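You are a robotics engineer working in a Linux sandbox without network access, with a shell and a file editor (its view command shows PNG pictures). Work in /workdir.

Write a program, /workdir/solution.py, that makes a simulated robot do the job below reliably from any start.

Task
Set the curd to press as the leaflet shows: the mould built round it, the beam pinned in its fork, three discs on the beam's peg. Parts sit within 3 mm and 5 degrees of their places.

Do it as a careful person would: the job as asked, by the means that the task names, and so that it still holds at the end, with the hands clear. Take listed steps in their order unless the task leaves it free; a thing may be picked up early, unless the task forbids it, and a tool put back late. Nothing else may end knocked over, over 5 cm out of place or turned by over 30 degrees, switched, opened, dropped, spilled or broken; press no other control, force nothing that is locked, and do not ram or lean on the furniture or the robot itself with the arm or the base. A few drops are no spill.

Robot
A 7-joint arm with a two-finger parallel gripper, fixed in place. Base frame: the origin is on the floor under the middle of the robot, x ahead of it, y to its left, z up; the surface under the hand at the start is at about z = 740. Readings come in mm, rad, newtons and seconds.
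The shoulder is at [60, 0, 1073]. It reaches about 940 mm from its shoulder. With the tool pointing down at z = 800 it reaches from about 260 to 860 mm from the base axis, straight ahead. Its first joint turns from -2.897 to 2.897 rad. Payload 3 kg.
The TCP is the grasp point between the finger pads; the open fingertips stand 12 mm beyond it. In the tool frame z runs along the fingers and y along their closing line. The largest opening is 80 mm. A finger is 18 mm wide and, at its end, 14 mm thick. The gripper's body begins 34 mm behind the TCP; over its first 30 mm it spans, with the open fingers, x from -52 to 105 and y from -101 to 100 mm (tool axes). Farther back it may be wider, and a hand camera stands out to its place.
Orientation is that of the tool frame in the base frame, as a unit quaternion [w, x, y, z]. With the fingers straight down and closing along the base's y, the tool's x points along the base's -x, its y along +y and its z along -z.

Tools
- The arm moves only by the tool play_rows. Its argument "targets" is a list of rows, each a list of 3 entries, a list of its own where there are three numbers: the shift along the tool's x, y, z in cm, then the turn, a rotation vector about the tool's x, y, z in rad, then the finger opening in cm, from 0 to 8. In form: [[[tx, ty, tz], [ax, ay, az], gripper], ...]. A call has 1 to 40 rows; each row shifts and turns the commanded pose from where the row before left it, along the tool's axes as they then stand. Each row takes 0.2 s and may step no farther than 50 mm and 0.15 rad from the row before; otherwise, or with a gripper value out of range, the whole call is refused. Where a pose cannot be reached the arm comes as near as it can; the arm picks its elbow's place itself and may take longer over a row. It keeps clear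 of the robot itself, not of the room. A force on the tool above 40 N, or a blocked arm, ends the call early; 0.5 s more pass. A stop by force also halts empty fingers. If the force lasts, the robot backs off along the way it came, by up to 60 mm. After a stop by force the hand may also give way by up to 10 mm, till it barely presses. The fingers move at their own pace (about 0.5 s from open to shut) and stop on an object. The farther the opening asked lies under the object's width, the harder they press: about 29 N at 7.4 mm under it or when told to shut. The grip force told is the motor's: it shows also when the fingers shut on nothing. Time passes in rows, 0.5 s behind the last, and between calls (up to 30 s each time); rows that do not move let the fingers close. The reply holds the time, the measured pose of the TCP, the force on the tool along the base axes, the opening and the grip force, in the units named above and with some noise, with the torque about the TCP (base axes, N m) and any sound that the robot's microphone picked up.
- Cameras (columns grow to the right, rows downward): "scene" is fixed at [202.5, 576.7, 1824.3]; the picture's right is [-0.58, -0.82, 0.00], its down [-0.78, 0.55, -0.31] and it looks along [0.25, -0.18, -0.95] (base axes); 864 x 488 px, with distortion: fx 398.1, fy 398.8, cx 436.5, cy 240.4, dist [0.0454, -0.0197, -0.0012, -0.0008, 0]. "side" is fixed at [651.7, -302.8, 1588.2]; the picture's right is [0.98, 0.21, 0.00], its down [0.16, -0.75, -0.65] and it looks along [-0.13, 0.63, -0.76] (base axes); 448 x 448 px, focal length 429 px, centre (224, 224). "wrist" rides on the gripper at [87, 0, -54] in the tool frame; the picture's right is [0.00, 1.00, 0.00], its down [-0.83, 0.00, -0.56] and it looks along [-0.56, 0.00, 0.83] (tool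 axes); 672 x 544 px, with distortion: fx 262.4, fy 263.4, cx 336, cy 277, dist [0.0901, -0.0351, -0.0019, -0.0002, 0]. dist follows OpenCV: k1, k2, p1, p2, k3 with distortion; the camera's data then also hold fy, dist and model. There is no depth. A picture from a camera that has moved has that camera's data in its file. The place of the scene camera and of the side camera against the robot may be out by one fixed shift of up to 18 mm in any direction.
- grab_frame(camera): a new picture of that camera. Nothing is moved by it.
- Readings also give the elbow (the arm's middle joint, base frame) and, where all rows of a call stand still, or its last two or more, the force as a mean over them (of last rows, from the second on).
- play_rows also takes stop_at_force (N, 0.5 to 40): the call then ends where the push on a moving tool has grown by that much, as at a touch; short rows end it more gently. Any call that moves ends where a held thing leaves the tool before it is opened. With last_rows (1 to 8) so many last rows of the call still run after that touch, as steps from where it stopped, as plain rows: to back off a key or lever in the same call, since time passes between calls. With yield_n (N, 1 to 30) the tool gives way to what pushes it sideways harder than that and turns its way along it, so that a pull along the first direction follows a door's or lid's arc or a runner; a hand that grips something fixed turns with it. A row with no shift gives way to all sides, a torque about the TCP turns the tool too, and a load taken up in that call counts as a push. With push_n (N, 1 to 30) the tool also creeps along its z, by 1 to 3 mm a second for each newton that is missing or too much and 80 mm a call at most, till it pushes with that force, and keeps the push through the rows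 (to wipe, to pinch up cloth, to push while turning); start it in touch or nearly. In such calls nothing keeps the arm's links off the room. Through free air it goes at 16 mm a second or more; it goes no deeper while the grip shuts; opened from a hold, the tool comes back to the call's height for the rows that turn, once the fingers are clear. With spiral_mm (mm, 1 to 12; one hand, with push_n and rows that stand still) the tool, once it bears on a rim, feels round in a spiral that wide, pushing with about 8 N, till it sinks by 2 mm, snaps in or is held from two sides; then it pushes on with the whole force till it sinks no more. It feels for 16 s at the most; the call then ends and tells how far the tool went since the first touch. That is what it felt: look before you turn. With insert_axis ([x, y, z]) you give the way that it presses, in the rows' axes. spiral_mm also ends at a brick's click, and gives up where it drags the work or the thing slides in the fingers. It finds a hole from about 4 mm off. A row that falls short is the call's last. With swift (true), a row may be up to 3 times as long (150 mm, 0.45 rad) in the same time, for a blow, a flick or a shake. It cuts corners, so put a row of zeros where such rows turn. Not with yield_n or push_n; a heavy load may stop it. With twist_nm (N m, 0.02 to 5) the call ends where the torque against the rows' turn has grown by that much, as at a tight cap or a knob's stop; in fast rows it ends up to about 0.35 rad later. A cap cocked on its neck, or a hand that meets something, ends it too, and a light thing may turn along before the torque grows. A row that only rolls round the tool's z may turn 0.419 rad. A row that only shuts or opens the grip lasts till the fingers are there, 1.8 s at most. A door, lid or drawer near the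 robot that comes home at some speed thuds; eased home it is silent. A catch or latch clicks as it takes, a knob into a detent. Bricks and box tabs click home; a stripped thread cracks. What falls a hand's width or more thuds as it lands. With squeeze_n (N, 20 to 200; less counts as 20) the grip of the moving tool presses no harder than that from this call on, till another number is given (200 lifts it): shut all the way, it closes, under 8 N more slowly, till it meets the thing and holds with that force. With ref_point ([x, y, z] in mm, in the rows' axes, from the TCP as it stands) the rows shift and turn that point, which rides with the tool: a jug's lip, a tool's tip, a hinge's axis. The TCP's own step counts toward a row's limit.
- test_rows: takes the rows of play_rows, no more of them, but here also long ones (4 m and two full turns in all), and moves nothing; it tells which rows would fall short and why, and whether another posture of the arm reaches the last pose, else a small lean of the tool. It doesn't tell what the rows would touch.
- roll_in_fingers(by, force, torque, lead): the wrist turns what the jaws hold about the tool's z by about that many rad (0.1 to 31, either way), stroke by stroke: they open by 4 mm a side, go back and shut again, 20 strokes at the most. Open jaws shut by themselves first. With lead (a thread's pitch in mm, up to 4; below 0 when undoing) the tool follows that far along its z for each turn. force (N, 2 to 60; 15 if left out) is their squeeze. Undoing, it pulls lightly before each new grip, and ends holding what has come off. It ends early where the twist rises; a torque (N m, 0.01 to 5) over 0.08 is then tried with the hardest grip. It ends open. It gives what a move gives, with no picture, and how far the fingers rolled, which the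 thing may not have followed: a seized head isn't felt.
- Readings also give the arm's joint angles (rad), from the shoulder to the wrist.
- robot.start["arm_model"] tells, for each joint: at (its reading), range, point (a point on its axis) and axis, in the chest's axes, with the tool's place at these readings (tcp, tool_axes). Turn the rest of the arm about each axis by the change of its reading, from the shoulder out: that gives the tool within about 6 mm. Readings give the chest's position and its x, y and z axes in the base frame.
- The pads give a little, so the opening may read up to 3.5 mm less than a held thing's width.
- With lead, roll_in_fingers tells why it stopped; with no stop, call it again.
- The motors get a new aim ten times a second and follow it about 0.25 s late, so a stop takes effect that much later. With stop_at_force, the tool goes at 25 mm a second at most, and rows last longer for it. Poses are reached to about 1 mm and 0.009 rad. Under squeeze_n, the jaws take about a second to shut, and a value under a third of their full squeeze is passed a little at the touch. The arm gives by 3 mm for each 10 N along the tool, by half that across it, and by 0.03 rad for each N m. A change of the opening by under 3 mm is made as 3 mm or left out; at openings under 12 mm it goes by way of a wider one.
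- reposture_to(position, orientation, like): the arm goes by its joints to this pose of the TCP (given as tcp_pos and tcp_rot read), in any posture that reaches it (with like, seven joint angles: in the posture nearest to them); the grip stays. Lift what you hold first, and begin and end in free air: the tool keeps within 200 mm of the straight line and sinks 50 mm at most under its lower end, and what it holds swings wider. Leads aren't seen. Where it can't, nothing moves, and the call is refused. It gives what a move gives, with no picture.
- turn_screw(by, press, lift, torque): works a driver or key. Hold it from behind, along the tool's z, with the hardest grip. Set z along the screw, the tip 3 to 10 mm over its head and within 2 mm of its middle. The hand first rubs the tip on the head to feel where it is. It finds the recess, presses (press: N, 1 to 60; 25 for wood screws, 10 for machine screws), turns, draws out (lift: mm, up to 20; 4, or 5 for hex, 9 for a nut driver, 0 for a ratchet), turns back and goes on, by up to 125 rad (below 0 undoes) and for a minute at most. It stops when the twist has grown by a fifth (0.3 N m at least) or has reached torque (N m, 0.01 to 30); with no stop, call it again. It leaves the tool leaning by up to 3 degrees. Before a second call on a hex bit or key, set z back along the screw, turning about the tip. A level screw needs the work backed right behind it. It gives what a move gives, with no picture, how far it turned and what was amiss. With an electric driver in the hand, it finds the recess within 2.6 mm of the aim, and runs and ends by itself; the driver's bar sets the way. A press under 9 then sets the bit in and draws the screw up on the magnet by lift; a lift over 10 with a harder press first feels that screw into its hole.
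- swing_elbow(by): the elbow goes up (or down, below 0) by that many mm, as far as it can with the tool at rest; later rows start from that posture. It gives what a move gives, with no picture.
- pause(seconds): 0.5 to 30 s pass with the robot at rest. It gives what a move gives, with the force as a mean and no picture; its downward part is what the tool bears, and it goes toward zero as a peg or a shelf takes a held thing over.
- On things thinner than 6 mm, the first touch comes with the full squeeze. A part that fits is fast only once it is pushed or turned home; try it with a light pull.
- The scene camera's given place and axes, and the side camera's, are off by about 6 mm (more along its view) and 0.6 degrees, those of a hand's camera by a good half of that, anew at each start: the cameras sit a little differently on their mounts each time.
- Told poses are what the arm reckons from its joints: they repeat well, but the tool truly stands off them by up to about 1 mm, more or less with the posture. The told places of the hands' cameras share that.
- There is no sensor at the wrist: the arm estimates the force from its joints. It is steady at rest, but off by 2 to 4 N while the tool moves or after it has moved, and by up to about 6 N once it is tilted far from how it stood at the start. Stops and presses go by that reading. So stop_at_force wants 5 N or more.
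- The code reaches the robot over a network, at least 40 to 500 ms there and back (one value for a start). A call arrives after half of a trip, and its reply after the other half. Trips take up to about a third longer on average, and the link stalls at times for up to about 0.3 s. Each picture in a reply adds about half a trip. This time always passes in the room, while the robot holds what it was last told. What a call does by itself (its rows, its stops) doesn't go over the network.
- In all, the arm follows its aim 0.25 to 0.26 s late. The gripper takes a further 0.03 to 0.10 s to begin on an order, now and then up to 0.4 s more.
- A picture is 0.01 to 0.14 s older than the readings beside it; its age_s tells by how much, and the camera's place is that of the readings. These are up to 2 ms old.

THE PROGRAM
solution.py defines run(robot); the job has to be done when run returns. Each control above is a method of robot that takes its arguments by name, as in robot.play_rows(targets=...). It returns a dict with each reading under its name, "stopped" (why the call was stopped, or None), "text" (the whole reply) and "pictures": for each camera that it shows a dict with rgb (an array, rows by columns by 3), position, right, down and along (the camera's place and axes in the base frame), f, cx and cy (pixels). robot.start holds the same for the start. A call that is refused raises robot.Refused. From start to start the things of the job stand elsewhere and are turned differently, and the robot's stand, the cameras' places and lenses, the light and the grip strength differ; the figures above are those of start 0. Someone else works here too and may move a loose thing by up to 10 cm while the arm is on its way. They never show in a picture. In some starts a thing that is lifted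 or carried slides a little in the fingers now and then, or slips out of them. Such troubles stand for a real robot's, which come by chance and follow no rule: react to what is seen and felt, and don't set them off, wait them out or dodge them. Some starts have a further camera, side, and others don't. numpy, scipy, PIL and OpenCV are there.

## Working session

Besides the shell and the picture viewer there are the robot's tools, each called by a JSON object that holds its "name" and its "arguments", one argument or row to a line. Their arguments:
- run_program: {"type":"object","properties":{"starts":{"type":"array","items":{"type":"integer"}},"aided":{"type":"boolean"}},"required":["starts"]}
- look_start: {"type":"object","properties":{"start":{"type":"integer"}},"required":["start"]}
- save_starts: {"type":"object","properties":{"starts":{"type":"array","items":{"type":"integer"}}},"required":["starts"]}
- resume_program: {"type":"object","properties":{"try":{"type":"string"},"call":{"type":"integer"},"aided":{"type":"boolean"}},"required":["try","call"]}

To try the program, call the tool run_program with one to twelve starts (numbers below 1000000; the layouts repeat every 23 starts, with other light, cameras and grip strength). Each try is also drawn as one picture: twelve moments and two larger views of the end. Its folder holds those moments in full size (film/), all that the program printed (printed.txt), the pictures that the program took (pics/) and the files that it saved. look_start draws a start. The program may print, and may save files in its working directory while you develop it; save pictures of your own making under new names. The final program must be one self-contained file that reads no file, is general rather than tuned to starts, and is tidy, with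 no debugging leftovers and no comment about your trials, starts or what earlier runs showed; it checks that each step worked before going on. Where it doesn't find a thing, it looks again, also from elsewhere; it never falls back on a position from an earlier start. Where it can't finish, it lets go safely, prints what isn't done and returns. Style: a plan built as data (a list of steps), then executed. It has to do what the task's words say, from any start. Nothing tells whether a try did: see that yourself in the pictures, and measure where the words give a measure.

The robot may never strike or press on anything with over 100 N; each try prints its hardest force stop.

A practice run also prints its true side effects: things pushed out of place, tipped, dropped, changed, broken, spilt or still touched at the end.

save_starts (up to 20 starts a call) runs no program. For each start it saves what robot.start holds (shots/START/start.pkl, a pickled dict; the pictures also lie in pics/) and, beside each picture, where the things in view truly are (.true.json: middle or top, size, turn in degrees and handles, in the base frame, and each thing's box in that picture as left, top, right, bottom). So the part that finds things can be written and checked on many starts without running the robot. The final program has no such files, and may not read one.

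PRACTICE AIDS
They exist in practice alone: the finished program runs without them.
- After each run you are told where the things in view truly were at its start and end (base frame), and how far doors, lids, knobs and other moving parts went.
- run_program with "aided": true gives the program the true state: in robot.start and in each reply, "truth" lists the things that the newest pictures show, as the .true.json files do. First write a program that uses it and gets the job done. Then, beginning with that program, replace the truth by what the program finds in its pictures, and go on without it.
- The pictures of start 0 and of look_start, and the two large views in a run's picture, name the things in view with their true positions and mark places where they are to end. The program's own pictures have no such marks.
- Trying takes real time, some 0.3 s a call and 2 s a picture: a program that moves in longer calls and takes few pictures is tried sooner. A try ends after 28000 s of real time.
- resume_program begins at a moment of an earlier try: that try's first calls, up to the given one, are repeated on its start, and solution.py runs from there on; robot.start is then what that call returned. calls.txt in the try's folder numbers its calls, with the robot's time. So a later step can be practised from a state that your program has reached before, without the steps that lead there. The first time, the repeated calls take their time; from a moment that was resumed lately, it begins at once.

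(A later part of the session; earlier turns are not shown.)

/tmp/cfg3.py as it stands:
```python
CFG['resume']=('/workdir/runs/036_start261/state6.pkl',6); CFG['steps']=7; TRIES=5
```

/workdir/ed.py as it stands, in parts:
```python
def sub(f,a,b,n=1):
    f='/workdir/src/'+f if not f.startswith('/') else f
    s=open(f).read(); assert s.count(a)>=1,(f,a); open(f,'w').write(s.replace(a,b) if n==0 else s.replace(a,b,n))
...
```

```bash
cd /workdir && cat src/f_plan.py
```

```text
# ---------------------------------------------------------------- grips and routes

LEANS = np.radians([0, 8, -8, 16, -16, 25, -25, 35, -35, 45, -45])
COMPASS = np.linspace(0, 2 * np.pi, 16, endpoint=False)
FINGERTIPS = np.array(list(product((-9.5, 9.5), (-14.5, 14.5), [12.0])))
STEEP = np.radians(np.arange(-63, 64, 7))
SKEWS = np.radians(np.arange(-35, 36, 5))
# The room that the fingers, the gripper's body and the arm's links need at least, and would like to have (mm).
NEED, WISH = np.array([0.8, 3.0, 5.0]), np.array([3.0, 12.0, 35.0])
CARRY_ROOM, CARRY_HEIGHT = 18.0, 85.0
PLAY = 5.0  # The fingers open by this much on each side of a part.


class Grip:
    """The tool's pose in a part's frame, the width between the pads, and how little we like it."""

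    def __init__(self, pose, width, cost):
        self.pose, self.width, self.cost = pose, width, cost


def pinches(width, closing, tips, way=-UP, leans=LEANS):
    """Grips that close along `closing`, with the fingertips coming along `way` as far as one of `tips`.
    A tip is x, y, z and its cost."""
    grips = []
    for *tip, cost in tips:
        for side in (1, -1):
            axes = frame(rot=np.array([np.cross(side * closing, way), side * closing, way]).T)
            for lean in leans:
                tcp = np.array(tip) - way * (12 * np.cos(lean) + 9.5 * abs(np.sin(lean)))
                grips.append(Grip(shifted(axes @ frame(rot=lean * Y), tcp), width,
                                  cost + (2.0 if lean < 0 else 1.5) * lean ** 2))
    return grips


GRIPS = {
    BEAKER: (pinches(51, Y, [(0, 0, 26, 0), (0, 0, 33, 0.7)])
             + pinches(49, Y, [(10, 0, z, 2) for z in (22, 32)], X, STEEP)
             + pinches(46, Y, [(0, 0, 22, 2)], UP, STEEP)),
    DRAIN: (pinches(6, Y, [(x, 52, 13.8, abs(x) / 50) for x in (0, 18, -18, 36, -36, 55, -55)])
            + pinches(6, X, [(x, y, 13.8, 0.8 + abs(y) / 60) for x in (72, -72) for y in (0, 18, -18, 35, -35)])
            + pinches(6, Y, [(x, -52, 13.8, 0.6 + abs(x) / 60) for x in (26, -26, 55, -55)])
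            + pinches(26, X, [(0, -68, 8.5, 1.5)])),
    SHORT: (pinches(8, Y, [(x, 0, z, abs(abs(x) - 18) / 40 + (z - 41) / 20)
                           for x in (18, -18, 8, -8, 32, -32) for z in (41, 47, 54)])
            + pinches(8, Y, [(x, 0, 55, 2) for x in (-18, -5)], X, STEEP)
            + pinches(66.2, UP, [(x, -2.4, 33.1, 2) for x in (-18, -5, 5, 18)], -Y, STEEP)),
    LONG: (pinches(8, Y, [(x, 0, 46.5, abs(x) / 20) for x in (0, 14, -14, 28, -28)])
           + pinches(8, Y, [(x, 0, 50, 2) for x in (-36, -25)], X, STEEP)
           + pinches(59.3, UP, [(x, -2.4, 29.65, 2) for x in (-30, -15, 15, 30)], -Y, STEEP)),
    CURD: (pinches(50, Y, [(x, 0, z, abs(x) / 20 + (z - 16) / 15) for x in (0, 10, -10, 20, -20) for z in (16, 23, 29)])
           + pinches(50, Y, [(x, 0, 22, 2) for x in (-10, -18)], X, STEEP)
           + pinches(43, UP, [(x, 2, 22, 2) for x in (-10, 10)], -Y, STEEP)),
    LID: ([grip for turn in np.radians([0, 22.5, -22.5, 45, -45, 67.5, -67.5, 90])
           for grip in pinches(28, flat(0, 0, 0, turn)[:3, 0], [(0, 0, 15, 0.3 * abs(turn))])]
          + pinches(54, Y, [(x, 0, 6, 3) for x in (-15, 0)], X, STEEP)
          + pinches(54, Y, [(x, 0, 14, 3) for x in (-10, 10)], UP, STEEP)),
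    PEG: (pinches(21.6, Y, [(0, 0, 22, 0), (0, 0, 29, 0.6)])
          + pinches(21.6, Y, [(8.5, 0, z, 2) for z in (26, 33)], X, STEEP)
          + pinches(21.6, Y, [(0, 0, 26, 2)], UP, STEEP)
          + pinches(PEG_H, UP, [(8.5, 0, PEG_H / 2, 4)], X, STEEP[6:-6])),
    BEAM: pinches(16, Y, [(x, 0, z, abs(x + 85) / 90 + (z - 4) / 10) for x in range(-100, 100, 15)
                          for z in (4, 10, 15)]),
    PIN: (pinches(18.8, X, [(0, -12.8, -7.5, 0), (0, -15, -7.5, 0.4)])
          + pinches(18.8, X, [(0, -17, 0, 2)], -Y, STEEP)),
    DISC: pinches(53, Y, [(0, 0, 2, 0), (0, 0, 5, 1), (0, 0, 7.5, 3)]),
}
# Grips that are good enough to set a fallen part up again, but not to build it in.
RIGHTING = {
    DRAIN: pinches(26, X, [(0, -57.5, z, 3) for z in (6, 18)], Y, STEEP),
    BEAM: [grip for side in (1, -1) for x in range(-90, 91, 30)
           for grip in pinches(BEAM_H, UP, [(x, 5 * side, BEAM_H / 2, 2 + abs(x) / 60)], side * Y)],
}
BY_THE_PEG = [grip for side in (1, -1)
              for grip in pinches(10, X, [(BEAM_PEG_X, 6.5 * side, BEAM_H + 24, 2)], side * Y, STEEP)]
TEETERING = dict(zip((1, 2), lying(BEAM, (19, 0, 0), (-19, 0, 0))))  # Let go like this, the beam settles upright.
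ROLLING = (CURD, PEG, PIN, BEAKER)  # These roll over under a fingertip, but turn to the pads when gripped askew.
ROLLS = {SHORT: (0, 0.1, -0.1), LONG: (0, 0.1, -0.1), DRAIN: (0, 0.1, -0.1, 0.2, -0.2, 0.3, -0.3)}


def alike(kind, pose):
    """The poses in which a thing looks and works the same."""
    count = 24 if kind.round else kind.symmetry
    return [pose @ flat(0, 0, 0, 2 * np.pi * i / count) for i in range(count)]


def room_for(shape, pose, bodies, enough=30.0):
    """How far a shape is from the table and from the bodies, up to `enough`."""
    least = min(lowest(shape, pose) - TABLE_Z, enough)
    for body in bodies:
        if least > 0:
            least = gap(shape, pose, *body, least)
    return least


def roofed(shapes, bodies):
    """Whether something hangs over the shapes, so that they cannot be lifted straight up."""
    floor = min(lowest(*shape) for shape in shapes)
    return any(gap(shape, raised(T, height), *roof, 9) < 8 for roof in bodies if lowest(*roof) > floor + 55
               for height in range(20, 260, 25) for shape, T in shapes)


def lies_over(body, shape, pose):
    """Whether a body keeps a shape from coming to a pose, or leaving it, straight up."""
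    return (lowest(*body) > lowest(shape, pose) - 4
            and any(gap(shape, raised(pose, height), *body, 0) < -1.5 for height in range(0, 150, 10)))


def stances(heading):
    """(effort, turn from the heading, tool axes, corners of the shut fingertips) of ways to hold the hand down."""
    for turn, lean, roll in product(COMPASS, np.arange(-3, 8) / 8, np.arange(-3, 4) / 9):
        axes = flat(0, 0, 0, heading + turn) @ frame(rot=(roll, -lean, 0)) @ DOWN
        yield 0.5 * lean ** 2 + 2 * roll ** 2 + 0.5 * bool(lean and roll), turn, axes, apply(axes, FINGERTIPS)


def touches(body, heading):
    """(effort, tool pose, True) of the ways to set the shut fingertips on top of a part.
    Low spots are better: pressed on its high side, a leaning part tips or wedges itself."""
    eye, sides = body.middle + 1000 * UP, body.pose[:3, :3] * np.ptp(body.shape.bounds, axis=0)
    level = np.delete(sides, np.abs(body.pose[2, :3]).argmax(), axis=1)
    rays = body.middle + list(product((-0.45, -0.25, 0, 0.25, 0.45), repeat=2)) @ level.T - eye
    lengths = body.shape.hit(apply(inv(body.pose), eye), rays @ body.pose[:3, :3])
    spots = np.array([eye + length * ray for length, ray in zip(lengths, rays) if np.isfinite(length)])
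    for (effort, _, axes, tips), spot in product(stances(heading), spots):
        effort += 0.5 + 3 * (body.kind in ROLLING) + np.linalg.norm((spot - eye)[:2]) / 50
        effort += (spot[2] - spots[:, 2].min()) / 4
        yield effort, shifted(axes, spot - tips[tips[:, 2] < tips[:, 2].min() + 0.1].mean(0) + 3.5 * UP), True


def pushes(body, heading):
    """(effort, tool pose, False) of the ways to set the shut fingertips down behind a part, to push it."""
    way, P = flat(0, 0, 0, heading)[:3, 0], apply(body.pose, body.shape.points) - body.middle
    behind = body.middle + way * (P @ way).min() + UP * (P[:, 2].min() + 3)
    for (effort, turn, axes, tips), lead in product(stances(heading), (3, 14)):
        spread = tips - tips.mean(0)
        front = tips.mean(0) + way * ((spread @ way).max() + lead) + UP * spread[:, 2].min()
        yield effort + abs(np.sin(2 * turn)) + lead / 30, shifted(axes, behind - front), False


class Move:
    """A way to take a part from the pose `source` to the pose `goal`: it is gripped at `pick`, from `opening`."""

    def __init__(self, cost=np.inf, grip=None, source=None, pick=None, opening=0.0, goal=None):
        self.cost, self.grip, self.source, self.pick, self.opening, self.goal = cost, grip, source, pick, opening, goal


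class Planner:
    """Finds poses and ways that the arm can take without touching anything."""

    def __init__(self, linkage, knocks):
        self.linkage, self.knocks = linkage, knocks

    def risky(self, tool):
        """Whether the arm has run into something unforeseen at a pose like this, or straight above it."""
        steps = (offset(tool, T) for T in self.knocks)
        return any(max(np.linalg.norm(step[:2]), step[2], 150 * np.linalg.norm(step[3:])) < 30 for step in steps)

    def link_room(self, angles, bodies):
        centres, radii = self.linkage.links(angles)
        floor = (centres[:, 2] - radii).min() - WISH[2]
        tall = [body for body in bodies if body.middle[2] + body.shape.radius > floor]
        distances = [centres[:, 2] - TABLE_Z] + [shape.depth(apply(inv(T), centres), solid=True) for shape, T in tall]
        return (np.min(distances, 0) - radii).min()

    def cost(self, tool, opening, bodies):
        """How awkward it is to come down to a pose from above; inf if it cannot be done."""
        if tool[2, 2] > -0.3 or abs(tool[2, 1]) > 0.35 or not self.linkage.may_reach(tool) or self.risky(tool):
            return np.inf
        rooms = WISH.copy()
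        for i, (shape, T) in zip((1, 0, 0), hand_bodies(tool, opening)):
            rooms[i] = room_for(shape, T, bodies, rooms[i])
            if rooms[i] < NEED[i]:
                return np.inf
        if roofed(hand_bodies(tool, 80), bodies):
            return np.inf
        postures = self.linkage.descent(tool)
        if postures is None:
            return np.inf
        rooms[2] = min(self.link_room(angles, bodies) for angles in postures[-2:])
        strain = max(self.linkage.strain(postures[end]) for end in (0, -1))
        if rooms[2] < NEED[2] or strain > 0.94:
            return np.inf
        _, bearing, _, heading = self.linkage.split(tool)[:4]
        tight = np.clip((WISH - rooms) / (WISH - NEED), 0, 1)
        return 2 * strain ** 2 + 2 * (tight ** 2).sum() + 0.04 * (heading - bearing) ** 2

    def pick(self, kind, grip, source, bodies, limit):
        """The best way to close a grip on a part. With the hand rolled, the closing pads tip the part up."""
        best, bottom = Move(limit), lowest(kind.shape, source)
        around = bodies + [Body(kind, source)]
        for roll in ROLLS.get(kind, (0,)):
            extra = grip.cost + (roll != 0) + (roll / 0.2) ** 2
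            for T in alike(kind, source) if extra < best.cost else ():
                tool = T @ grip.pose
                side = tool[:3, 1] * np.sign(roll)
                pivot = frame(np.r_[tool[:2, 3] + side[:2] * grip.width / 2, bottom])
                tip = pivot @ frame(rot=np.cross(UP, side) * abs(roll)) @ inv(pivot)
                opening = min(80, grip.width + 2 * (PLAY + (tool[2, 3] + 10 - bottom) * abs(roll)))
                if lowest(kind.shape, tip @ T) > bottom - 1.5:
                    cost = extra + self.cost(tip @ tool, opening, around)
                    if cost < best.cost:
                        best = Move(cost, grip, T, tip @ tool, opening)
        return best

    def transfer(self, kind, source, goals, bodies, run_up=np.zeros(3), limit=np.inf, grips=None):
        """The best move of a part to one of the goals, which it comes to from `run_up` beside."""
        best, grips = Move(limit), sorted(grips or GRIPS[kind], key=lambda grip: grip.cost)
        for grip in () if roofed([(kind.shape, source)], bodies) else grips:
            move = self.pick(kind, grip, source, bodies, best.cost - 0.05)
            if move.grip:
                cost, goal = self.put(kind, grip, goals, bodies, run_up)
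                if move.cost + cost < best.cost:
                    best = Move(move.cost + cost, grip, move.source, move.pick, move.opening, goal)
        return best

    def put(self, kind, grip, goals, bodies, run_up=np.zeros(3)):
        """(cost, pose) of the goal at which a part held in the grip is left most easily."""
        return min(((max(self.cost(shifted(T @ grip.pose, share * run_up), min(grip.width + 2 * PLAY, 80),
                                   bodies + [Body(kind, goal)]) for share in range(1 + run_up.any())), T)
                    for goal in goals for T in alike(kind, goal)), key=lambda pair: pair[0], default=(np.inf, None))

    def usable(self, ways, bodies):
        """The best of the (effort, tool pose, on top) that the shut fingers can be brought to."""
        rated = ((effort + 0.3 * self.cost(tool, 0, bodies), tool, on_top)
                 for effort, tool, on_top in sorted(ways, key=lambda way: way[0]))
        return list(islice((way for way in rated if np.isfinite(way[0])), 60))

    def clasp(self, body, goals, bodies):
        """The best move of a part that is held askew, between the pads' corners."""
        grips = (Grip(nudged(grip.pose, np.r_[0, 0, 0, skew * body.pose[2, :3]]), grip.width + 20,
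                      grip.cost + 6 * abs(skew)) for grip in GRIPS[body.kind] for skew in SKEWS)
        return self.transfer(body.kind, body.pose, goals, bodies, grips=grips)

    def slide(self, body, bodies, allowed):
        """(tool pose, on top, shift) with which the fingertips slide a part to an allowed place to be gripped."""
        drags, best = self.usable(touches(body, yaw_of(bodies[0].pose)), bodies + [body]), (np.inf, None, None, None)
        snug = min(gap(body.shape, raised(body.pose, 2), *other, 0) for other in bodies) - 0.3
        for heading in yaw_of(bodies[0].pose) + COMPASS:
            going = None
            for length in range(10, 170, 10):
                shift = length * flat(0, 0, 0, heading)[:3, 0]
                pose = shifted(body.pose, shift)
                if min(gap(body.shape, raised(pose, 2), *other, 0) for other in bodies) < snug or not allowed(pose):
                    break
                if length % 30:
                    continue
                going = self.usable(pushes(body, heading), bodies + [body]) + drags if going is None else going
                going = [way for way in going if np.isfinite(self.cost(shifted(way[1], shift), 0, bodies))]
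                if not going:
                    break
                effort, *way = min(((effort + 3 * on_top * max(unit(shift) @ tool[:3, 2], 0), tool, on_top)
                                    for effort, tool, on_top in going), key=lambda way: way[0])
                for grip in () if roofed([(body.shape, pose)], bodies) else GRIPS[body.kind]:
                    move = self.pick(body.kind, grip, pose, bodies, best[0] - effort - length / 100 - 0.05)
                    if move.grip:
                        best = (move.cost + effort + length / 100, *way, shift)
        return best[1:]

    def free(self, tool, opening, bodies, load=None):
        """Whether the tool, with the (shape, pose in the tool's frame) it carries, can pass through this pose."""
        shapes = ([(load[0], tool @ load[1])] if load else []) + hand_bodies(tool, opening)
        if any(lowest(*shape) < TABLE_Z + CARRY_HEIGHT or room_for(*shape, bodies, CARRY_ROOM) < CARRY_ROOM
               for shape in shapes):
            return False
        angles = None if self.risky(tool) else self.linkage.posture(tool)
        return angles is not None and self.linkage.strain(angles) < 1 and self.link_room(angles, bodies) > CARRY_ROOM

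    def clear_above(self, tool, *setting):
        """The lowest free pose straight above the tool."""
        poses = (raised(tool, height) for height in range(0, 300, 15))
        return next((T for T in poses if self.free(T, *setting)), raised(tool, 90))

    def highest(self, tool, z, *setting):
        """The highest free pose straight above the tool, up to the height z."""
        poses = (raised(tool, height) for height in np.arange(z - tool[2, 3], 0, -10))
        return next((T for T in poses if self.free(T, *setting)), tool)

    def route(self, start, end, *setting):
        """Poses that lead up, across at the lowest height that is free, and down to the end.
        Where that is out of reach, the arm draws in and holds the tool upright on its way."""
        first, last = self.clear_above(start, *setting), self.clear_above(end, *setting)
        for radius in (None, 560, 440):
            for z in np.arange(max(first[2, 3], last[2, 3]), TABLE_Z + 500, 20.0):
                drawn_in = [self.linkage.drawn_in(T, radius, z) for T in (start, end) if radius]
                stops = [self.highest(first, z, *setting), *drawn_in, self.highest(last, z, *setting)]
                across = [T for a, b in zip(stops, stops[1:]) for T in self.linkage.swing(a, b)]
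                if all(self.free(T, *setting) for T in across[:-1:3] + across[1:-1:3] + across[2:-1:3]):
                    up, down = straight(start, stops[0], 25), straight(stops[-1], end, 25)
                    return up + up[-1:] + across + across[-1:] + down
        raise Trouble("there is no free way for the arm")
```

```bash
cd /workdir && sed -n 1,290p src/h_job.py
```

```text
# ---------------------------------------------------------------- the plan


class Leg:
    """A stretch of a part's way in, which ends `height` mm before the part's place. Along x and y, the side by
    the fingers is dipped by `dip` (rad) and the part is shifted toward that side by `shift`. Where a rim is in
    the way, spots `grid` mm apart are tried. A `snug` leg may end at a touch, which later legs allow for.
    A `truing` leg draws the thing under the part back to where that belongs."""

    def __init__(self, height, grid=(9, 9), dip=(0, 0), shift=(0, 0), snug=False, truing=False, force=6.0):
        self.height, self.grid, self.snug, self.truing, self.force = height, grid, snug, truing, force
        self.dip, self.shift = np.array(dip), np.array(shift)

    def spots(self):
        """Where to try after a touch: the same spot, as the force reading is rough, and then round it."""
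        steps = [np.arange(-int(3.3 / step), int(3.3 / step) + 1) * step for step in self.grid]
        spots = sorted(np.stack(np.meshgrid(*steps), -1).reshape(-1, 2), key=np.linalg.norm)
        return spots[:5] + spots[:21]


class Step:
    """Bring a part of a kind to the pose `at` in the frame of the built thing of the kind `base`.
    It comes in against the z of `axes` from `rim` mm away, by its legs. `play` marks the shifts and turns
    by which it can sit off its place, and `tolerance` is how far it may (mm)."""

    def __init__(self, text, kind, base, at, rim, legs, axes=UPRIGHT, play=(1, 1, 0, 0, 0, 1), tolerance=2.3):
        self.text, self.kind, self.base, self.at, self.rim, self.legs = text, kind, base, at, rim, legs
        self.axes, self.play, self.tolerance = axes, play, tolerance

    def place(self, bodies):
        return built_from(self.base, bodies)[0].pose @ self.at

    def drift(self, bodies):
        """How far a place on the beam has swung aside with the beam."""
        base = built_from(self.base, bodies)[0]
        return ((base.pose - base.goal) @ self.at)[:3, 3] * (1, 1, 0) * (self.base is BEAM)


def corner_first(height, dip, level, grid):
    """Legs that dip one corner into an opening, slide it to the opening's corner and level the part there."""
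    return [Leg(height, (2, 2), dip, (-2, -2)), Leg(height, dip=dip, shift=(1.2, 1.2), snug=True),
            Leg(level, grid, shift=(1.2, 1.2)), Leg(HOME, grid)]


HOME = -3.5
END_FIRST = [Leg(7, (2.5, 0.5), (0.09, 0), (-1.8, 0)), Leg(7, dip=(0.09, 0), shift=(2.5, 0), snug=True),
             Leg(2.9, (0.6, 9), shift=(2.5, 0)), Leg(HOME, (0.6, 9), shift=(2.1, 0))]
SLOT_BY_SLOT = [Leg(50, (9, 0.55), (0.06, 0), (2, 0)), Leg(37, (9, 0.4), (0.06, 0)), Leg(22, (0.5, 9), (0.06, 0)),
                Leg(18, (0.5, 9)), Leg(HOME, (0.5, 0.5))]
PLAN = [
    Step("beaker into its recess", BEAKER, PRESS, flat(0, RECESS_Y, RECESS_Z), 8, [Leg(HOME, (1.6, 1.6))]),
    Step("drain board onto the plinth", DRAIN, PRESS, flat(0, 0, PLINTH_Z), 16,
         corner_first(10.5, (0.06, 0.08), 2, (1.1, 1.1))),
    *(Step(f"short board into the {side} groove", SHORT, DRAIN, flat(x, 0, GROOVE_Z, np.pi / 2), 21, END_FIRST,
           play=0) for side, x in (("inner", -GROOVE_X), ("outer", GROOVE_X))),
    Step("curd between the boards", CURD, DRAIN, flat(0, 0, FLOOR_Z), 60, [Leg(HOME, (1.5, 9))]),
    *(Step(f"long board onto the {side} slots", LONG, DRAIN, flat(0, y, FLOOR_Z), 62, SLOT_BY_SLOT, play=0)
      for side, y in (("far", SLOT_Y), ("near", -SLOT_Y))),
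    Step("pressing board onto the curd", LID, DRAIN, flat(0, 0, FLOOR_Z + CURD_H), 22,
         corner_first(17.5, (0.075, 0.12), 10, (1.0, 1.0))),
    Step("pressing peg into its socket", PEG, LID, flat(0, 0, LID_H - SPIGOT_H), 13, [Leg(HOME, (1.4, 1.4))],
         play=0),
    Step("beam into the fork", BEAM, PRESS, frame(HINGE - BEAM_HOLE), 31, [Leg(20, (9, 0.7)), Leg(-1)], tolerance=1.7),
    Step("hinge pin through fork and beam", PIN, PRESS, frame(HINGE - FORK_HALF * Y), PIN_SHANK,
         [Leg(22, (1.5, 1.5), force=12), Leg(-5, force=26)], axes=frame(rot=np.pi / 2 * X), play=0),
    *(Step(f"disc {i + 1} onto the beam's peg", DISC, BEAM, flat(BEAM_PEG_X, 0, BEAM_H + i * DISC_H),
           BEAM_PEG_H - i * DISC_H, [Leg(9, (1.5, 1.5)), Leg(HOME, (1.5, 1.5), truing=True)],
           play=(1, 1, 1, 0, 0, 0), tolerance=2.5) for i in range(3)),
]
PARK = Step("onto the table", None, PRESS, UPRIGHT, 6, [Leg(HOME, snug=True)] * 2)


# ---------------------------------------------------------------- carrying it out

GENTLE = (BEAKER, CURD)
AWKWARD = 4.0
TRIES = 10
PLAIN = 0.95
IN_HAND = (0.4, 0.4, 0.4, 0.004, 0.004, 0.004)
CREPT = (1.5, 0.4, 1.5, 0.004, 0.01, 0.004)
SWUNG = (1.5, 0.4, 1.5, 0.004, 0.03, 0.004)
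SPUN = (0.7, 0.7, 1.5, 0.004, 0.004, 0.1)
SLID = (4.0, 0.5, 4.0, 0.004, 0.08, 0.004)
TURNS = np.linspace(-0.72, 0.72, 25)
IN_PLACE = (3.0, 3.0, 2.0, 0.03, 0.03, 0.04)
TIPS = [frame(3 * UP, 0.05 * axis) for axis in (X, -X, Y, -Y)] + [frame(7 * UP)]


def lie_of(body):
    """The index of the lie that a part is nearest to."""
    return int(np.argmax([max(T[2, :3] @ lie[2, :3] for T in alike(body.kind, body.pose)) for lie in LIES[body.kind]]))


def hold_score(kind, pose, view, slack=1.5):
    """How well a view confirms a held part's pose, mostly by the edges that a slide between the pads would shift."""
    share, count = support(kind.shape, pose, [view], [], slack + 1.5 * (kind is CURD), upright=0.6, longest=6)
    return share * count / (count + 8) + 0.3 * colour_share(kind, pose, [view], [])[0]


def slid(pose, tool, sag, turn=0.0, aside=0.0):
    """The pose of a held part when it has sagged, swung and shifted between the pads."""
    return shifted(tool @ frame(rot=turn * Y) @ inv(tool) @ pose, aside * unit(np.cross(tool[:3, 1], UP)) - sag * UP)


def near_fits(kind, pose, view):
    """Fits of a held part that has crept a little, or spun about its round handle."""
    def fit(start, spread, axes=view.tool, prior=None):
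        return refine(kind.shape, start, [view], [], spread, (4, 3, 2, 2), axes, prior)

    fits = [fit(shifted(pose, by * view.pose[:3, 1]), CREPT, prior=pose) for by in (-3.6, -2.4, -1.2, 0, 1.2, 2.4)]
    fits += [fit(slid(pose, view.tool, sag), CREPT) for sag in (2, 4, 6, 8)]
    fits += [fit(slid(pose, view.tool, *way), SWUNG) for way in product((0, 3), (-0.1, -0.05, 0.05, 0.1))]
    if kind is LID:
        fits += [fit(pose @ flat(0, 0, -sag, spin), SPUN, pose) for sag in (0, 3, 6) for spin in TURNS[6:-6]]
    return fits


def far_fits(kind, pose, view):
    """Fits of a held part that has slid a long way."""
    starts = [slid(pose, view.tool, *way) for way in product(range(-3, 28, 3), TURNS, (0, -4, 4))]
    starts = sorted(starts, key=lambda T: -hold_score(kind, T, view, 4))[:12]
    return [refine(kind.shape, T, [view], [], SLID, axes=view.tool) for T in starts]


def seat_in_hand(kind, pose, view, searches, plain):
    """(score, pose) of a held part, searched for until its score is plain. The less it has moved, the likelier."""
    def worth(fit):
        shift = apply(fit - pose, kind.shape.centre)
        moved = np.hypot(np.linalg.norm(shift[:2]), max(shift[2], -0.4 * shift[2]))
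        moved += 40 * np.linalg.norm(offset(fit, pose)[3:])
        return hold_score(kind, fit, view) - min(0.025 * moved, 0.12 + 0.005 * moved)

    best = refine(kind.shape, pose, [view], [], IN_HAND, (3, 2, 2), view.tool)
    for search in searches:
        if hold_score(kind, best, view) < plain:
            best = max([best] + search(kind, pose, view), key=worth)
    return hold_score(kind, best, view), best


def sits(body, pose, tolerance, turn):
    """Whether a pose is within a tolerance (mm) and a turn (rad) of a part's goal."""
    spot = BEAM_HOLE if body.kind is BEAM else body.shape.centre
    miss = (apply(pose, spot) - apply(body.goal, spot)) * (1, 1, 0.7)
    return np.linalg.norm(miss) < tolerance and np.linalg.norm(offset(pose, body.goal)[3:]) < turn


class Job:
    """Carries out steps. `part` is the thing being reached for, `origin` where it was taken from,
    and `glance` the last view of it in the hand with how plain that was."""

    def __init__(self, robot):
        self.room, self.part, self.origin, self.glance = Room(robot), None, None, None
        self.arm, self.planner = self.room.arm, self.room.planner

    # ---- choosing what to do

    def undone(self, steps):
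        return [step for step in steps if all(body.built is not step for body in self.room.bodies)]

    def direct(self, step, bodies):
        """The part and the move that take a step most easily; the move has no grip if none does."""
        goal, options = step.place(bodies), []
        run_up = (goal @ step.axes)[:3, 2] * step.rim * (step.axes is not UPRIGHT)
        for body in bodies:
            if body.kind is step.kind and not body.built:
                limit = min((move.cost for _, move in options), default=np.inf)
                move = self.planner.transfer(body.kind, body.pose, [goal], without(bodies, body), run_up, limit)
                options.append((body, move))
        if not options:
            raise Trouble(f"the {step.kind.name} is not to be seen")
        return min(options, key=lambda option: (option[1].grip is None, option[1].cost))

    def parking(self, body, lie):
        """Poses on free parts of the table in which a part can wait."""
        bodies = self.room.others(body)
        bodies += [Body(BEAM, bodies[0].pose @ frame(HINGE - BEAM_HOLE))]
        radius = np.linalg.norm(apply(lie, body.shape.points - body.shape.centre)[:, :2] - lie[:2, 3], axis=1).max()
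        centred = shifted(lie, -apply(lie, body.shape.centre) * (1, 1, 0))
        turns = np.linspace(0, 2 * np.pi, 1 if body.kind.round and abs(lie[2, 2]) > 0.99 else 12, endpoint=False)
        needed, count = (20, 40) if body.kind is BEAM and lie_of(body) else (radius, 3)
        spots = self.room.free_spots(needed, count, bodies, body.middle)
        poses = [flat(*spot, turn) @ centred for spot, turn in product(spots, turns)]
        return [T for T in poses if all(gap(body.shape, T, *other, 8) > 6 for other in bodies)
                and all(self.room.on_table(corner, -30) for corner in apply(T, body.shape.bounds))]

    def detour(self, body, limit=np.inf):
        """The best move of a part to a handy place on the table: turned toward upright, or ready for that turn."""
        kind, lie = body.kind, lie_of(body)
        transfer = partial(self.planner.transfer, kind, bodies=self.room.others(body), limit=limit,
                           grips=GRIPS[kind] + RIGHTING.get(kind, []) * bool(lie))
        places = [self.parking(body, earlier) for earlier in LIES[kind][:max(lie, 1)]]

        def turn(source):
            if kind is BEAM and lie:
                return transfer(source, [source @ inv(LIES[BEAM][lie]) @ TEETERING[lie]], grips=BY_THE_PEG)
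            return next((move for move in map(partial(transfer, source), places) if move.grip), Move())

        move = turn(body.pose)
        if move.grip or lie == 0:
            return move
        ready = (T for T in self.parking(body, LIES[kind][lie]) if turn(T).grip)
        return transfer(body.pose, list(islice(ready, 6)))

    def in_the_way(self):
        """Parts that the growing press would make hard to get at, with how hard."""
        future = {Body(body.kind, body.pose, body.built): body for body in self.room.bodies}
        bodies, hard = list(future), []
        for step in PLAN:
            body, move = self.direct(step, bodies)
            if move.cost > AWKWARD:
                hard.append((future[body], move.cost))
            bodies = without(bodies, body) + [Body(body.kind, step.place(bodies), step)]
        return hard

    # ---- handling

    def measure(self, body, views):
        """Fit a loose part anew, provided that the newest picture still shows it there or cannot show it."""
        others = self.room.others(body)
        if support(body.shape, body.pose, views[-1:], others)[1] < 20:
            return
        score, pose = best_fit(body.kind, beside(body.pose, 4), views[-1:], others)
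        if score < 0.45:
            raise Trouble(f"the {body.kind.name} is not where it was")
        same = [view for view in views if evidence(body.kind, pose, [view], others) > 0.7 * score]
        body.pose = refine(body.shape, pose, same, others, reaches=(3, 2, 2), prior=body.pose)

    def reach(self, body, tool, opening):
        """Look at a part from above and go down to a tool pose at it; tells where that pose has turned out to be."""
        room, arm, views = self.room, self.arm, []
        self.part, hold = body, inv(body.pose) @ tool
        P = apply(body.pose, body.shape.points) - tool[:3, 3]
        over = P[np.linalg.norm(P[:, :2], axis=1) < 55, 2].max(initial=-4) + 24
        arm.grip(opening)
        room.travel(raised(tool, over + 60))
        for height in (over + 60, over):
            arm.move(raised(body.pose @ hold, height), within=2.0)
            views.append(room.look())
            self.measure(body, views)
        target = body.pose @ hold
        arm.move(raised(target, over - 6))
        if not any(arm.feel(target, 3.0, pace=3.0, force=7.0) for _ in range(3)):
            raise Trouble(f"the fingers met something beside the {body.kind.name}")
        return target

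    def take(self, body, move):
        """Grip a part and draw it out."""
        room, arm = self.room, self.arm
        body.pose = self.origin = move.source
        target = self.reach(body, move.pick, move.opening)
        arm.grip(0, squeeze_n=20 if body.kind in GENTLE else 200)
        if not move.grip.width - 4 < arm.width < move.grip.width + 3:
            raise Trouble(f"the fingers did not get the {body.kind.name}")
        room.held, body.holder, body.built, arm.held_width = body, None, None, arm.width
        room.in_hand = frame((inv(arm.tool) @ target)[:3, 3] * (1, 0, 1)) @ inv(move.grip.pose)
        self.part, self.glance = None, (None, 1.0)
        self.draw_out()

    def draw_out(self):
        """Free the held part: the pin comes out of the fork along its axis, all else upward."""
        room, arm = self.room, self.arm
        pose, hinge = arm.tool @ room.in_hand, room.bodies[0].pose @ frame(HINGE)
        if room.held.kind is PIN and distance(pose, hinge) < FORK_HALF + PIN_SHANK + 3:
            arm.move(shifted(arm.aim, -(PIN_SHANK + 8) * hinge[:3, 1]), pace=3, within=3.0)
        arm.move(raised(arm.aim, 20), pace=5, within=3.0)

    def fetch(self, body):
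        """Carry a part out of a corner with the fingers askew on it; tells whether there was a way."""
        room, arm = self.room, self.arm
        move = self.planner.clasp(body, self.parking(body, LIES[body.kind][lie_of(body)]), room.others(body))
        if move.grip:
            body.pose = self.origin = move.source
            self.reach(body, move.pick, move.opening)
            arm.grip(0, squeeze_n=20)
            room.held, room.in_hand, body.holder = body, inv(move.grip.pose), None
            arm.held_width = min(grip.width for grip in GRIPS[body.kind])
            self.draw_out()
            room.travel(raised(move.goal @ move.grip.pose, 20))
            self.leave(body)
        return bool(move.grip)

    def leave(self, body):
        """Lower a loosely held part onto the table, and see how it has come to lie."""
        self.arm.feel(raised(self.arm.aim, -25), 0, pace=2.0)
        self.let_go()
        self.find_again(body)

    def slide(self, body):
        """Slide a part that cannot be gripped to where it can, with the shut fingertips behind it or on top of it."""
        room, arm, self.part = self.room, self.arm, body
```

```bash
cd /workdir && sed -n 291,560p src/h_job.py
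```

```text
        tool, on_top, shift = self.planner.slide(body, room.others(body), lambda pose: room.on_table(pose[:3, 3], 40))
        if tool is None:
            raise Trouble(f"there is no way to grip the {body.kind.name}")
        start = self.reach(body, raised(tool, 2 * on_top), 0)
        if on_top:
            arm.feel(raised(start, -10), 0, force=5.0)
            start = raised(arm.tool, -3.5)
            arm.play([start] * 2)
        arm.play(straight(start, shifted(start, shift), 4), stop_at_force=14 if on_top else 8)
        body.pose = shifted(body.pose, (arm.tool - start)[:3, 3] * (1, 1, 0))
        self.rise()
        self.find_again(body)

    def find_again(self, body):
        self.part = None
        self.room.lose(body)
        self.room.find_lost()

    def check_hand(self, view, plain=PLAIN):
        """See how the part sits between the fingers; tells whether that is plain, or as plain as it gets."""
        room, body, (before, clarity) = self.room, self.room.held, self.glance
        score, pose = seat_in_hand(body.kind, body.pose, view, [near_fits], plain)
        if score < plain and before:
            score, pose = seat_in_hand(body.kind, body.pose, Still([before, view]), [near_fits, far_fits], plain)
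        body.pose, room.in_hand, self.glance = pose, inv(view.tool) @ pose, (view, score)
        return score > min(plain, clarity - 0.1)

    def carry(self, target):
        """Take the held part to above a tool pose, with a look at it before and after the way across."""
        room, arm = self.room, self.arm
        for end in (lambda: arm.aim, target):
            room.travel(self.planner.clear_above(end(), *room.setting()))
            for _ in range(3):
                if self.check_hand(room.look()):
                    break
                arm.move(raised(arm.aim, 20), within=3.0)

    def set_down(self, step, entry, goal):
        """Bring the held part before its place, line it up by sight, and feel it in."""
        room, arm, seat, taken = self.room, self.arm, inv(entry) @ goal, self.room.in_hand
        sides = np.where((seat @ inv(room.in_hand))[:2, 3] >= 0, 1, -1)

        def tool_at(leg, height, aside):
            dip = sides * leg.dip
            motion = frame((*(sides * leg.shift + aside), height), (-dip[1], dip[0], 0))
            return inv(room.skew) @ entry @ motion @ seat @ inv(room.in_hand)

        def position():
            return (inv(entry) @ room.skew @ arm.tool @ room.in_hand @ inv(seat))[:3, 3]

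        def go_in():
            aside = np.zeros(2)
            for leg in step.legs:
                near = 1.8 - min(leg.height, 0)
                aside = aside - leg.truing * step.drift(room.bodies) @ entry[:3, :2]
                spots, centre, depth = [], aside, np.inf
                while not arm.feel(tool_at(leg, leg.height, aside), 0.5 if leg.snug else near, force=leg.force):
                    if leg.snug:
                        aside = np.where(leg.shift, position()[:2] - sides * leg.shift, aside)
                        break
                    if position()[2] < depth - 2.5:
                        spots, centre, depth = leg.spots(), aside, position()[2]
                    if not spots:
                        return leg is step.legs[-1] and position()[2] < min(10, step.rim - 4)
                    aside, above = centre + spots.pop(0), position()[2] + 2.5
                    arm.follow([shifted(arm.aim, 2.5 * entry[:3, 2]), tool_at(leg, above, aside)])
            return True

        def before_place(height):
            moved = np.linalg.norm(offset(room.in_hand, taken) * (1, 1, 1, 60, 60, 60)) > 4
            tool = goal @ inv(room.in_hand)
            if moved and np.isinf(self.planner.cost(tool, arm.width + PLAY, room.others(room.held))):
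                raise Trouble(f"the {room.held.kind.name} has slid too far in the fingers")
            return tool_at(step.legs[0], step.rim + height, (0, 0))

        room.skew = np.eye(4)
        self.carry(lambda: raised(before_place(10), 20))
        for enough in (PLAIN, np.inf, np.inf):
            for height in (10, 25, 8, 25, 8):
                arm.move(before_place(height), pace=10)
                view = room.look()
                plain = self.check_hand(view if step is PARK else room.anchor(view, step.base), enough)
                if plain and distance(arm.tool, before_place(height)) < 1.5:
                    break
            arm.move(before_place(4), within=0.6)
            if go_in():
                return
            arm.move(shifted(arm.aim, (step.rim + 25 - position()[2]) * entry[:3, 2]), pace=3, within=3.0)
            self.glance = (room.look(), 1.0)
        raise Trouble(f"the {room.held.kind.name} does not go in")

    def let_go(self):
        room, arm, body = self.room, self.arm, self.room.held
        body.pose, room.held, self.part = room.skew @ arm.tool @ room.in_hand, None, body
        arm.grip(arm.width + 2 * PLAY + 1)
        self.rise()
        self.part = None

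    def rise(self):
        """Take the empty hand up until it has room to open, and open it."""
        arm, setting = self.arm, (80, self.room.bodies)
        top = self.planner.clear_above(raised(arm.aim, 30), *setting)
        if self.planner.free(top, *setting) or not self.planner.free(arm.aim, *setting):
            arm.follow(straight(arm.aim, top, 7))
        arm.grip(80)

    def park(self, goal):
        self.set_down(PARK, flat(*goal[:2, 3], TABLE_Z), goal)
        self.room.held.parked = True
        self.let_go()

    def put_aside(self, body, limit=np.inf):
        """Bring a part to where it is easier to take; tells whether there was a way within the limit."""
        move = self.detour(body, limit)
        if move.grip in BY_THE_PEG:  # Lifted by its peg, the beam would swing round, so it is rolled where it lies.
            self.take(body, move)
            self.arm.follow(straight(self.arm.aim, raised(move.goal @ move.grip.pose, 20), 10))
            self.leave(body)
        elif move.grip:
            self.take(body, move)
            self.park(move.goal)
        elif np.isinf(limit) and not (body.kind in ROLLING and self.fetch(body)):
            self.slide(body)
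        return bool(move.grip) or np.isinf(limit)

    # ---- checking

    def judge(self, body, views):
        """Fit a part near its goal: whether it is to be seen there at all, and its pose."""
        others = self.room.others(body)
        if body.built:
            share, count = support(body.shape, body.pose, views, others, 2.0)
            if count < 100 or share > 0.75:
                return True, body.pose
        starts = beside(body.goal, 3)[:5] + [body.pose] + [body.goal @ tip for tip in TIPS]
        score, pose = best_fit(body.kind, starts, views, others, IN_PLACE)
        if body.built and overlap(body.kind, pose, others) > 0.2:
            score, pose = evidence(body.kind, body.pose, views, others), body.pose
        return score > (0.2 if body.built else 0.5), pose

    def inspect(self, step, body):
        """See that a part has come to sit in its place, and that what was built before still does."""
        room, middle = self.room, apply(body.goal, BEAM_HOLE if body.kind is BEAM else body.shape.centre)
        doubtful = dict.fromkeys([part for part in room.bodies[1:] if part.built] + [body])
        base = PRESS if step.base is BEAM else step.base
        views = [room.anchor(room.look(), base)]
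        for turns in ((1.5, 0), (-1.3, 2.9)):
            views += [room.anchor(view, base) for view in room.look_at(middle, turns, 190, (0.7, 0.45, 0.9, 0.2))]
            room.follow_lever(views)
            for part in list(doubtful):
                seen, pose = doubtful[part] = self.judge(part, views)
                if seen and part.built and sits(part, pose, part.built.tolerance + 1, 0.08):
                    del doubtful[part]
                elif seen and part is body and sits(part, pose, step.tolerance, 0.06):
                    del doubtful[part]
                    body.pose = nudged(body.goal, offset(pose, body.goal) * step.play)
                    body.built, room.bodies = step, room.others(body) + [body]
            if not doubtful:
                return
        for part, (seen, pose) in doubtful.items():
            part.built, part.pose = None, pose
            if not seen:
                room.lose(part)
        room.find_lost()

    # ---- going through the plan

    def attempt(self, step):
        """Take a step, or do what has to come before it."""
        room, goal = self.room, step.place(self.room.bodies)
        body, move = self.direct(step, room.bodies)
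        loose = [part for part in room.bodies if part.kind in GRIPS and part.built not in PLAN[:PLAN.index(step)]]
        over = [part for part in without(loose, body) if lies_over(part, body.shape, goal) or lies_over(part, *body)]
        if over:
            later = [part for part in loose if part.built]
            over += [part for part in loose if any(lies_over(part, *lower) for lower in over)]
            self.put_aside(later[-1] if later else max(over, key=lambda part: part.middle[2]))
            return
        awkward = not move.grip or move.cost > AWKWARD + 2 and not body.parked
        if awkward and self.put_aside(body, move.cost - 2):
            return
        self.take(body, move)
        self.set_down(step, goal @ step.axes, move.goal)
        self.let_go()
        body.goal = shifted(move.goal, -step.drift(room.bodies))
        self.inspect(step, body)

    def advance(self, steps):
        """Work on the first of the steps that is not done; tells whether all are."""
        for step in self.undone(steps)[:1]:
            self.attempt(step)
        return not self.undone(steps)

    def make_way(self):
        """Move aside the parts that would be hard to get at later; tells whether none is left to move."""
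        hard = [(body, cost) for body, cost in self.in_the_way() if not body.holder]
        stuck = [body for body, cost in hard if not self.put_aside(body, min(cost - 1.5, 50)) and np.isinf(cost)]
        for body in stuck:
            self.put_aside(body)
        return all(np.isfinite(cost) for _, cost in hard)

    def put_down(self):
        """Set the held part on the table: upright if the hand can do that, else turned as it is, else back."""
        room, body = self.room, self.room.held
        self.draw_out()
        grip, as_it_is = Grip(inv(room.in_hand), self.arm.width, 0), frame(rot=(self.arm.tool @ room.in_hand)[:3, :3])
        lies = (*LIES[body.kind], raised(as_it_is, -lowest(body.shape, as_it_is)))
        for drop, lie in product((0, 8, 20), lies):
            goals = [raised(goal, drop) for goal in self.parking(body, lie)]
            cost, goal = self.planner.put(body.kind, grip, goals, room.others(body))
            if np.isfinite(cost):
                return self.park(goal)
        self.park(self.origin)

    def free_hand(self):
        """Put down what is still held, and take the hand clear."""
        room, arm = self.room, self.arm
        if room.held and arm.width > arm.held_width - 3.5:
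            return self.put_down()
        if room.held:
            self.part, room.held.pose, room.held = room.held, arm.tool @ room.in_hand, None
        arm.grip(arm.opening or (arm.width > 3) * (arm.width + 2 * PLAY))
        self.rise()

    def recover(self):
        """After trouble: free the hand, find again what may have been moved, and see that the press is unharmed."""
        room = self.room
        self.free_hand()
        if self.part:
            holder = self.part.holder
            moved = holder and evidence(holder.kind, holder.pose, [room.look()], room.others(holder)) < 0.3
            self.find_again(holder if moved else self.part)
        else:
            room.find_lost()
        for body in [body for body in room.bodies[1:] if body.built][-1:]:
            self.inspect(body.built, body)

    def insist(self, action, *args):
        """Repeat an action until it says that it is done, recovering from troubles; else tells what is wrong."""
        reason, troubled = "it does not come to sit right", False
        for _ in range(TRIES):
            try:
                if troubled:
                    self.recover()
                troubled = False
                if action(*args):
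                    return None
            except (Trouble, self.room.robot.Refused) as trouble:
                reason, troubled = str(trouble), True
        with suppress(Trouble, self.room.robot.Refused):
            self.free_hand()
        return reason


def run(robot):
    job = Job(robot)
    reason = job.insist(job.room.survey)
    if not reason:
        job.insist(job.make_way)
    for count in range(len(PLAN)):
        reason = reason or job.insist(job.advance, PLAN[:count + 1])
    if reason:
        print(f"Stopped: {reason}. Not done: " + "; ".join(step.text for step in job.undone(PLAN)) + ".")
    else:
        print("The curd is set to press.")
```

```bash
cd /workdir && cat > /tmp/e.py <<'E'
from ed import *
sub('src/f_plan.py', "[(x, -2.4, 29.65, 2) for x in (-30, -15, 15, 30)]", "[(x, -2.4, 29.65, max(2, abs(x) / 16)) for x in (-48, -30, -15, 15, 30, 48)]")
E
cat ed.py; PYTHONPATH=. python3 /tmp/e.py; grep -n "29.65" src/f_plan.py; awk 'length>120' src/*.py; ./build.sh dbg.py traces.py /tmp/cfg3.py; cat dbg.py | head -120
```

```text
def sub(f,a,b,n=1):
    f='/workdir/src/'+f if not f.startswith('/') else f
    s=open(f).read(); assert s.count(a)>=1,(f,a); open(f,'w').write(s.replace(a,b) if n==0 else s.replace(a,b,n))
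def between(f,a,b,new):
    f='/workdir/src/'+f if not f.startswith('/') else f
    s=open(f).read(); i=s.index(a); j=s.index(b,i+1) if b else len(s); open(f,'w').write(s[:i]+new+s[j:])
49:           + pinches(59.3, UP, [(x, -2.4, 29.65, 2) for x in (-30, -15, 15, 30)], -Y, STEEP)),
2363 solution.py


# ======================= dev only
import pickle, os, sys, traceback, time
np.set_printoptions(suppress=True, linewidth=200, precision=2)
CFG = dict(resume=None, steps=None, max=1300)
KINDS = {k.name: k for k in (PRESS, BEAKER, DRAIN, SHORT, LONG, CURD, LID, PEG, BEAM, PIN, DISC, RACK, REST, LEAFLET)}
LOG = open('log.txt', 'w'); QS = []
def log(*a): print(*a, file=LOG, flush=True)
def p6(v): return '(%.1f %.1f %.1f | %.1f %.1f %.1f)' % (*v[:3], *np.degrees(v[3:]))
def pT(T): return '[%.1f %.1f %.1f yaw %.1f tilt %.1f]' % (*T[:3, 3], np.degrees(yaw_of(T)), np.degrees(np.arccos(np.clip(abs(T[2, 2]), 0, 1))))
class Proxy:
    def __init__(s, r, start, n=0): s.r, s.start, s.n, s.Refused, s.last, s.pics = r, start, n, r.Refused, r.start, 0
    seen, truth = [], []
    def watch(s, rep):
        T = s.truth = rep.get('truth') or []
        for t in T['things'] if isinstance(T, dict) else T:
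            key = (t['name'], t['centre'], t['yaw'], t['tilt'])
            if not any(k[0] == key[0] and np.abs(np.subtract(k[1], key[1])).max() < 1.5 for k in s.seen):
                s.seen.append(key)
                if s.n > 50: log('    TRUTH', *key)
    def __getattr__(s, name):
        def call(**k):
            try: rep = getattr(s.r, name)(**k)
            except s.r.Refused as e:
                s.n += 1; log('   #%d %s REFUSED %s' % (s.n, name, e)); raise
            s.n += 1
            if s.n > CFG['max']: raise KeyError('too many calls')
            if 'tcp_pos' in rep: s.last = rep
            o = {a: (np.round(b, 2).tolist() if a == 'insert_axis' else b) for a, b in k.items() if a != 'targets'}
            if name == 'grab_frame': s.pics += 1; log('   #%d picture %d' % (s.n, s.pics)); s.watch(rep)
            elif 'tcp_pos' in rep:
                extra = {a: b for a, b in rep.items() if a not in ('t', 'tcp_pos', 'tcp_rot', 'force', 'moment', 'grip_width', 'grasp_force', 'joint angles', 'elbow', 'chest position', 'chest axes', 'pictures', 'text', 'truth', 'mean force', "joints allow a turn about the tool's z of") and b}
                log('   #%d t%.0f %s %s %s -> %s F%s w%.1f g%.0f %s' % (s.n, rep.get('t', 0), name[:4], len(k.get('targets', [])), o or '', np.array(rep['tcp_pos']), np.array(rep['force']), rep['grip_width'], rep['grasp_force'], str(extra.get('stopped') or extra).replace('the commanded pose', 'cp').replace('the force on the tool', 'F').replace("changed by as much as was asked; cp now lies on the row's line, as far along as the tool got", '')[:330] if extra else ''))
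                q = np.array(rep['joint angles']); QS.append((s.n, name, q, rep['tcp_pos'], rep['tcp_rot'], rep['elbow']))
                if JOB:
                    A = JOB[0].arm; w, x, y, z = rep['tcp_rot']; p = A.linkage.posture(frame(rep['tcp_pos'], Rotation.from_quat([x, y, z, w]).as_matrix()))
                    if p is None or np.abs(p - q).max() > 0.3 or name != 'play_rows': log('   # Q', q, 'planned', p)
            return rep
        return call
def trace(cls, name, after=None):
    f = getattr(cls, name)
    def g(self, *a, **k):
        log(' >' + name, *[x.kind.name if isinstance(x, Body) else x.name if isinstance(x, Kind) else '' for x in a])
        r = f(self, *a, **k)
        if after: log(' <' + name, after(self, r, *a))
        return r
    setattr(cls, name, g)
def enc(R, k, v):
    if k == 'holder': return R.bodies.index(v) if v in R.bodies else None
    if k == 'built' and v in PLAN: return ('step', PLAN.index(v))
    return v
def dump(job, name):
    R = job.room; pickle.dump(QS, open('qs.pkl', 'wb'))
    pickle.dump(dict(bodies=[(b.kind.name, {k: enc(R, k, v) for k, v in vars(b).items() if k not in ('kind', 'shape')}) for b in R.bodies], rim=R.rim, biases=R.biases, mount=R.mount, table=R.table, n=R.robot.n,
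                     start={k: v for k, v in R.robot.start.items() if k != 'truth'}), open(name, 'wb'))
def load(robot, f):
    d = pickle.load(open(f, 'rb'))
    job = Job(Proxy(robot, d['start'], d['n'])); R = job.room
    for n, v in d['bodies']:
        b = Body(KINDS[n], v['pose']); vars(b).update(v); R.bodies.append(b)
        if isinstance(b.built, tuple): b.built = PLAN[b.built[1]]
    for b in R.bodies: b.holder = None if b.holder is None else R.bodies[b.holder]
    R.biases = d.get('biases', []); R.mount, R.table, R.rim = d['mount'], d['table'], d['rim']; R.arm.read(robot.start); R.arm.aim = R.arm.tool; R.arm.opening = min(80, R.arm.width)
    return job
def inB(R, T): return inv(R.bodies[0].pose) @ TTraceback (most recent call last):
  File "/tmp/e.py", line 2, in <module>
    sub('src/f_plan.py', "[(x, -2.4, 29.65, 2) for x in (-30, -15, 15, 30)]", "[(x, -2.4, 29.65, max(2, abs(x) / 16)) for x in (-48, -30, -15, 15, 30, 48)]")
    ~~~^^^^^^^^^^^^^^^^^^^^^^^^^^^^^^^^^^^^^^^^^^^^^^^^^^^^^^^^^^^^^^^^^^^^^^^^^^^^^^^^^^^^^^^^^^^^^^^^^^^^^^^^^^^^^^^^^^^^^^^^^^^^^^^^^^^^^^^^^^^^^^^^^^^^^^
  File "/workdir/ed.py", line 3, in sub
    s=open(f).read(); assert s.count(a)>=1,(f,a); open(f,'w').write(s.replace(a,b) if n==0 else s.replace(a,b,n))
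      ~~~~^^^
FileNotFoundError: [Errno 2] No such file or directory: '/workdir/src/src/f_plan.py'
```

```bash
cd /workdir && cat > /tmp/e.py <<'E'
from ed import *
sub('f_plan.py', "[(x, -2.4, 29.65, 2) for x in (-30, -15, 15, 30)]", "[(x, -2.4, 29.65, max(2, abs(x) / 16)) for x in (-48, -30, -15, 15, 30, 48)]")
E
PYTHONPATH=. python3 /tmp/e.py; grep -n "29.65" src/f_plan.py; awk 'length>120' src/*.py; ./build.sh dbg.py traces.py /tmp/cfg3.py; tail -30 solution.py
```

```text
49:           + pinches(59.3, UP, [(x, -2.4, 29.65, max(2, abs(x) / 16)) for x in (-48, -30, -15, 15, 30, 48)], -Y, STEEP)),
           + pinches(59.3, UP, [(x, -2.4, 29.65, max(2, abs(x) / 16)) for x in (-48, -30, -15, 15, 30, 48)], -Y, STEEP)),
2363 solution.py
        if not b.built: EVENTS.append('%d:unbuilt %s' % (CUR[0], b.kind.name))
    return r
Job.inspect = ins
_j = Job.judge
def judge(self, body, views):
    r = _j(self, body, views)
    if r[1] is not body.pose: log('  judge', body.kind.name, bool(body.built), r[0], 'ev %.2f' % evidence(body.kind, r[1], views, self.room.others(body)), 'miss', p6(offset(r[1], body.goal)), 'views', len(views))
    return r
Job.judge = judge
trace(Job, 'inspect', lambda j, r, st, b: 'built %s' % bool(b.built))
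JOB, EVENTS = [], []
def run(robot):
    i, reason = -1, None
    try:
        if CFG['resume']: job = load(robot, CFG['resume'][0]); first = CFG['resume'][1]; JOB.append(job)
        else:
            job = Job(Proxy(robot, robot.start)); JOB.append(job); reason = job.insist(job.room.survey); first = -1
            log('SURVEY', [(b.kind.name[:5]) for b in job.room.bodies], 'lost', [l[0].name for l in job.room.lost])
        if CFG.get('recover'): job.recover()
        if first < 0: dump(job, 'state-1.pkl'); job.insist(job.make_way)
        for i, step in enumerate(PLAN):
            if i < first or (CFG['steps'] and i >= CFG['steps']): continue
            CUR[0] = i; dump(job, 'state%d.pkl' % i); log('STEP', i, step.text, 'after call', job.room.robot.n)
            reason = job.insist(job.advance, PLAN[:i + 1])
            if reason: break
        dump(job, 'state14.pkl')
        print('STOPPED %d %s' % (i, reason) if reason else 'DONE', EVENTS[:12]); log('STOPPED' if reason else 'DONE', reason, EVENTS)
    except Exception:
        log(traceback.format_exc()); print('FAILED step', i, EVENTS[:6], traceback.format_exc()[-160:]); log('FAILED', i, EVENTS)
CFG['resume']=('/workdir/runs/036_start261/state6.pkl',6); CFG['steps']=7; TRIES=5
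```

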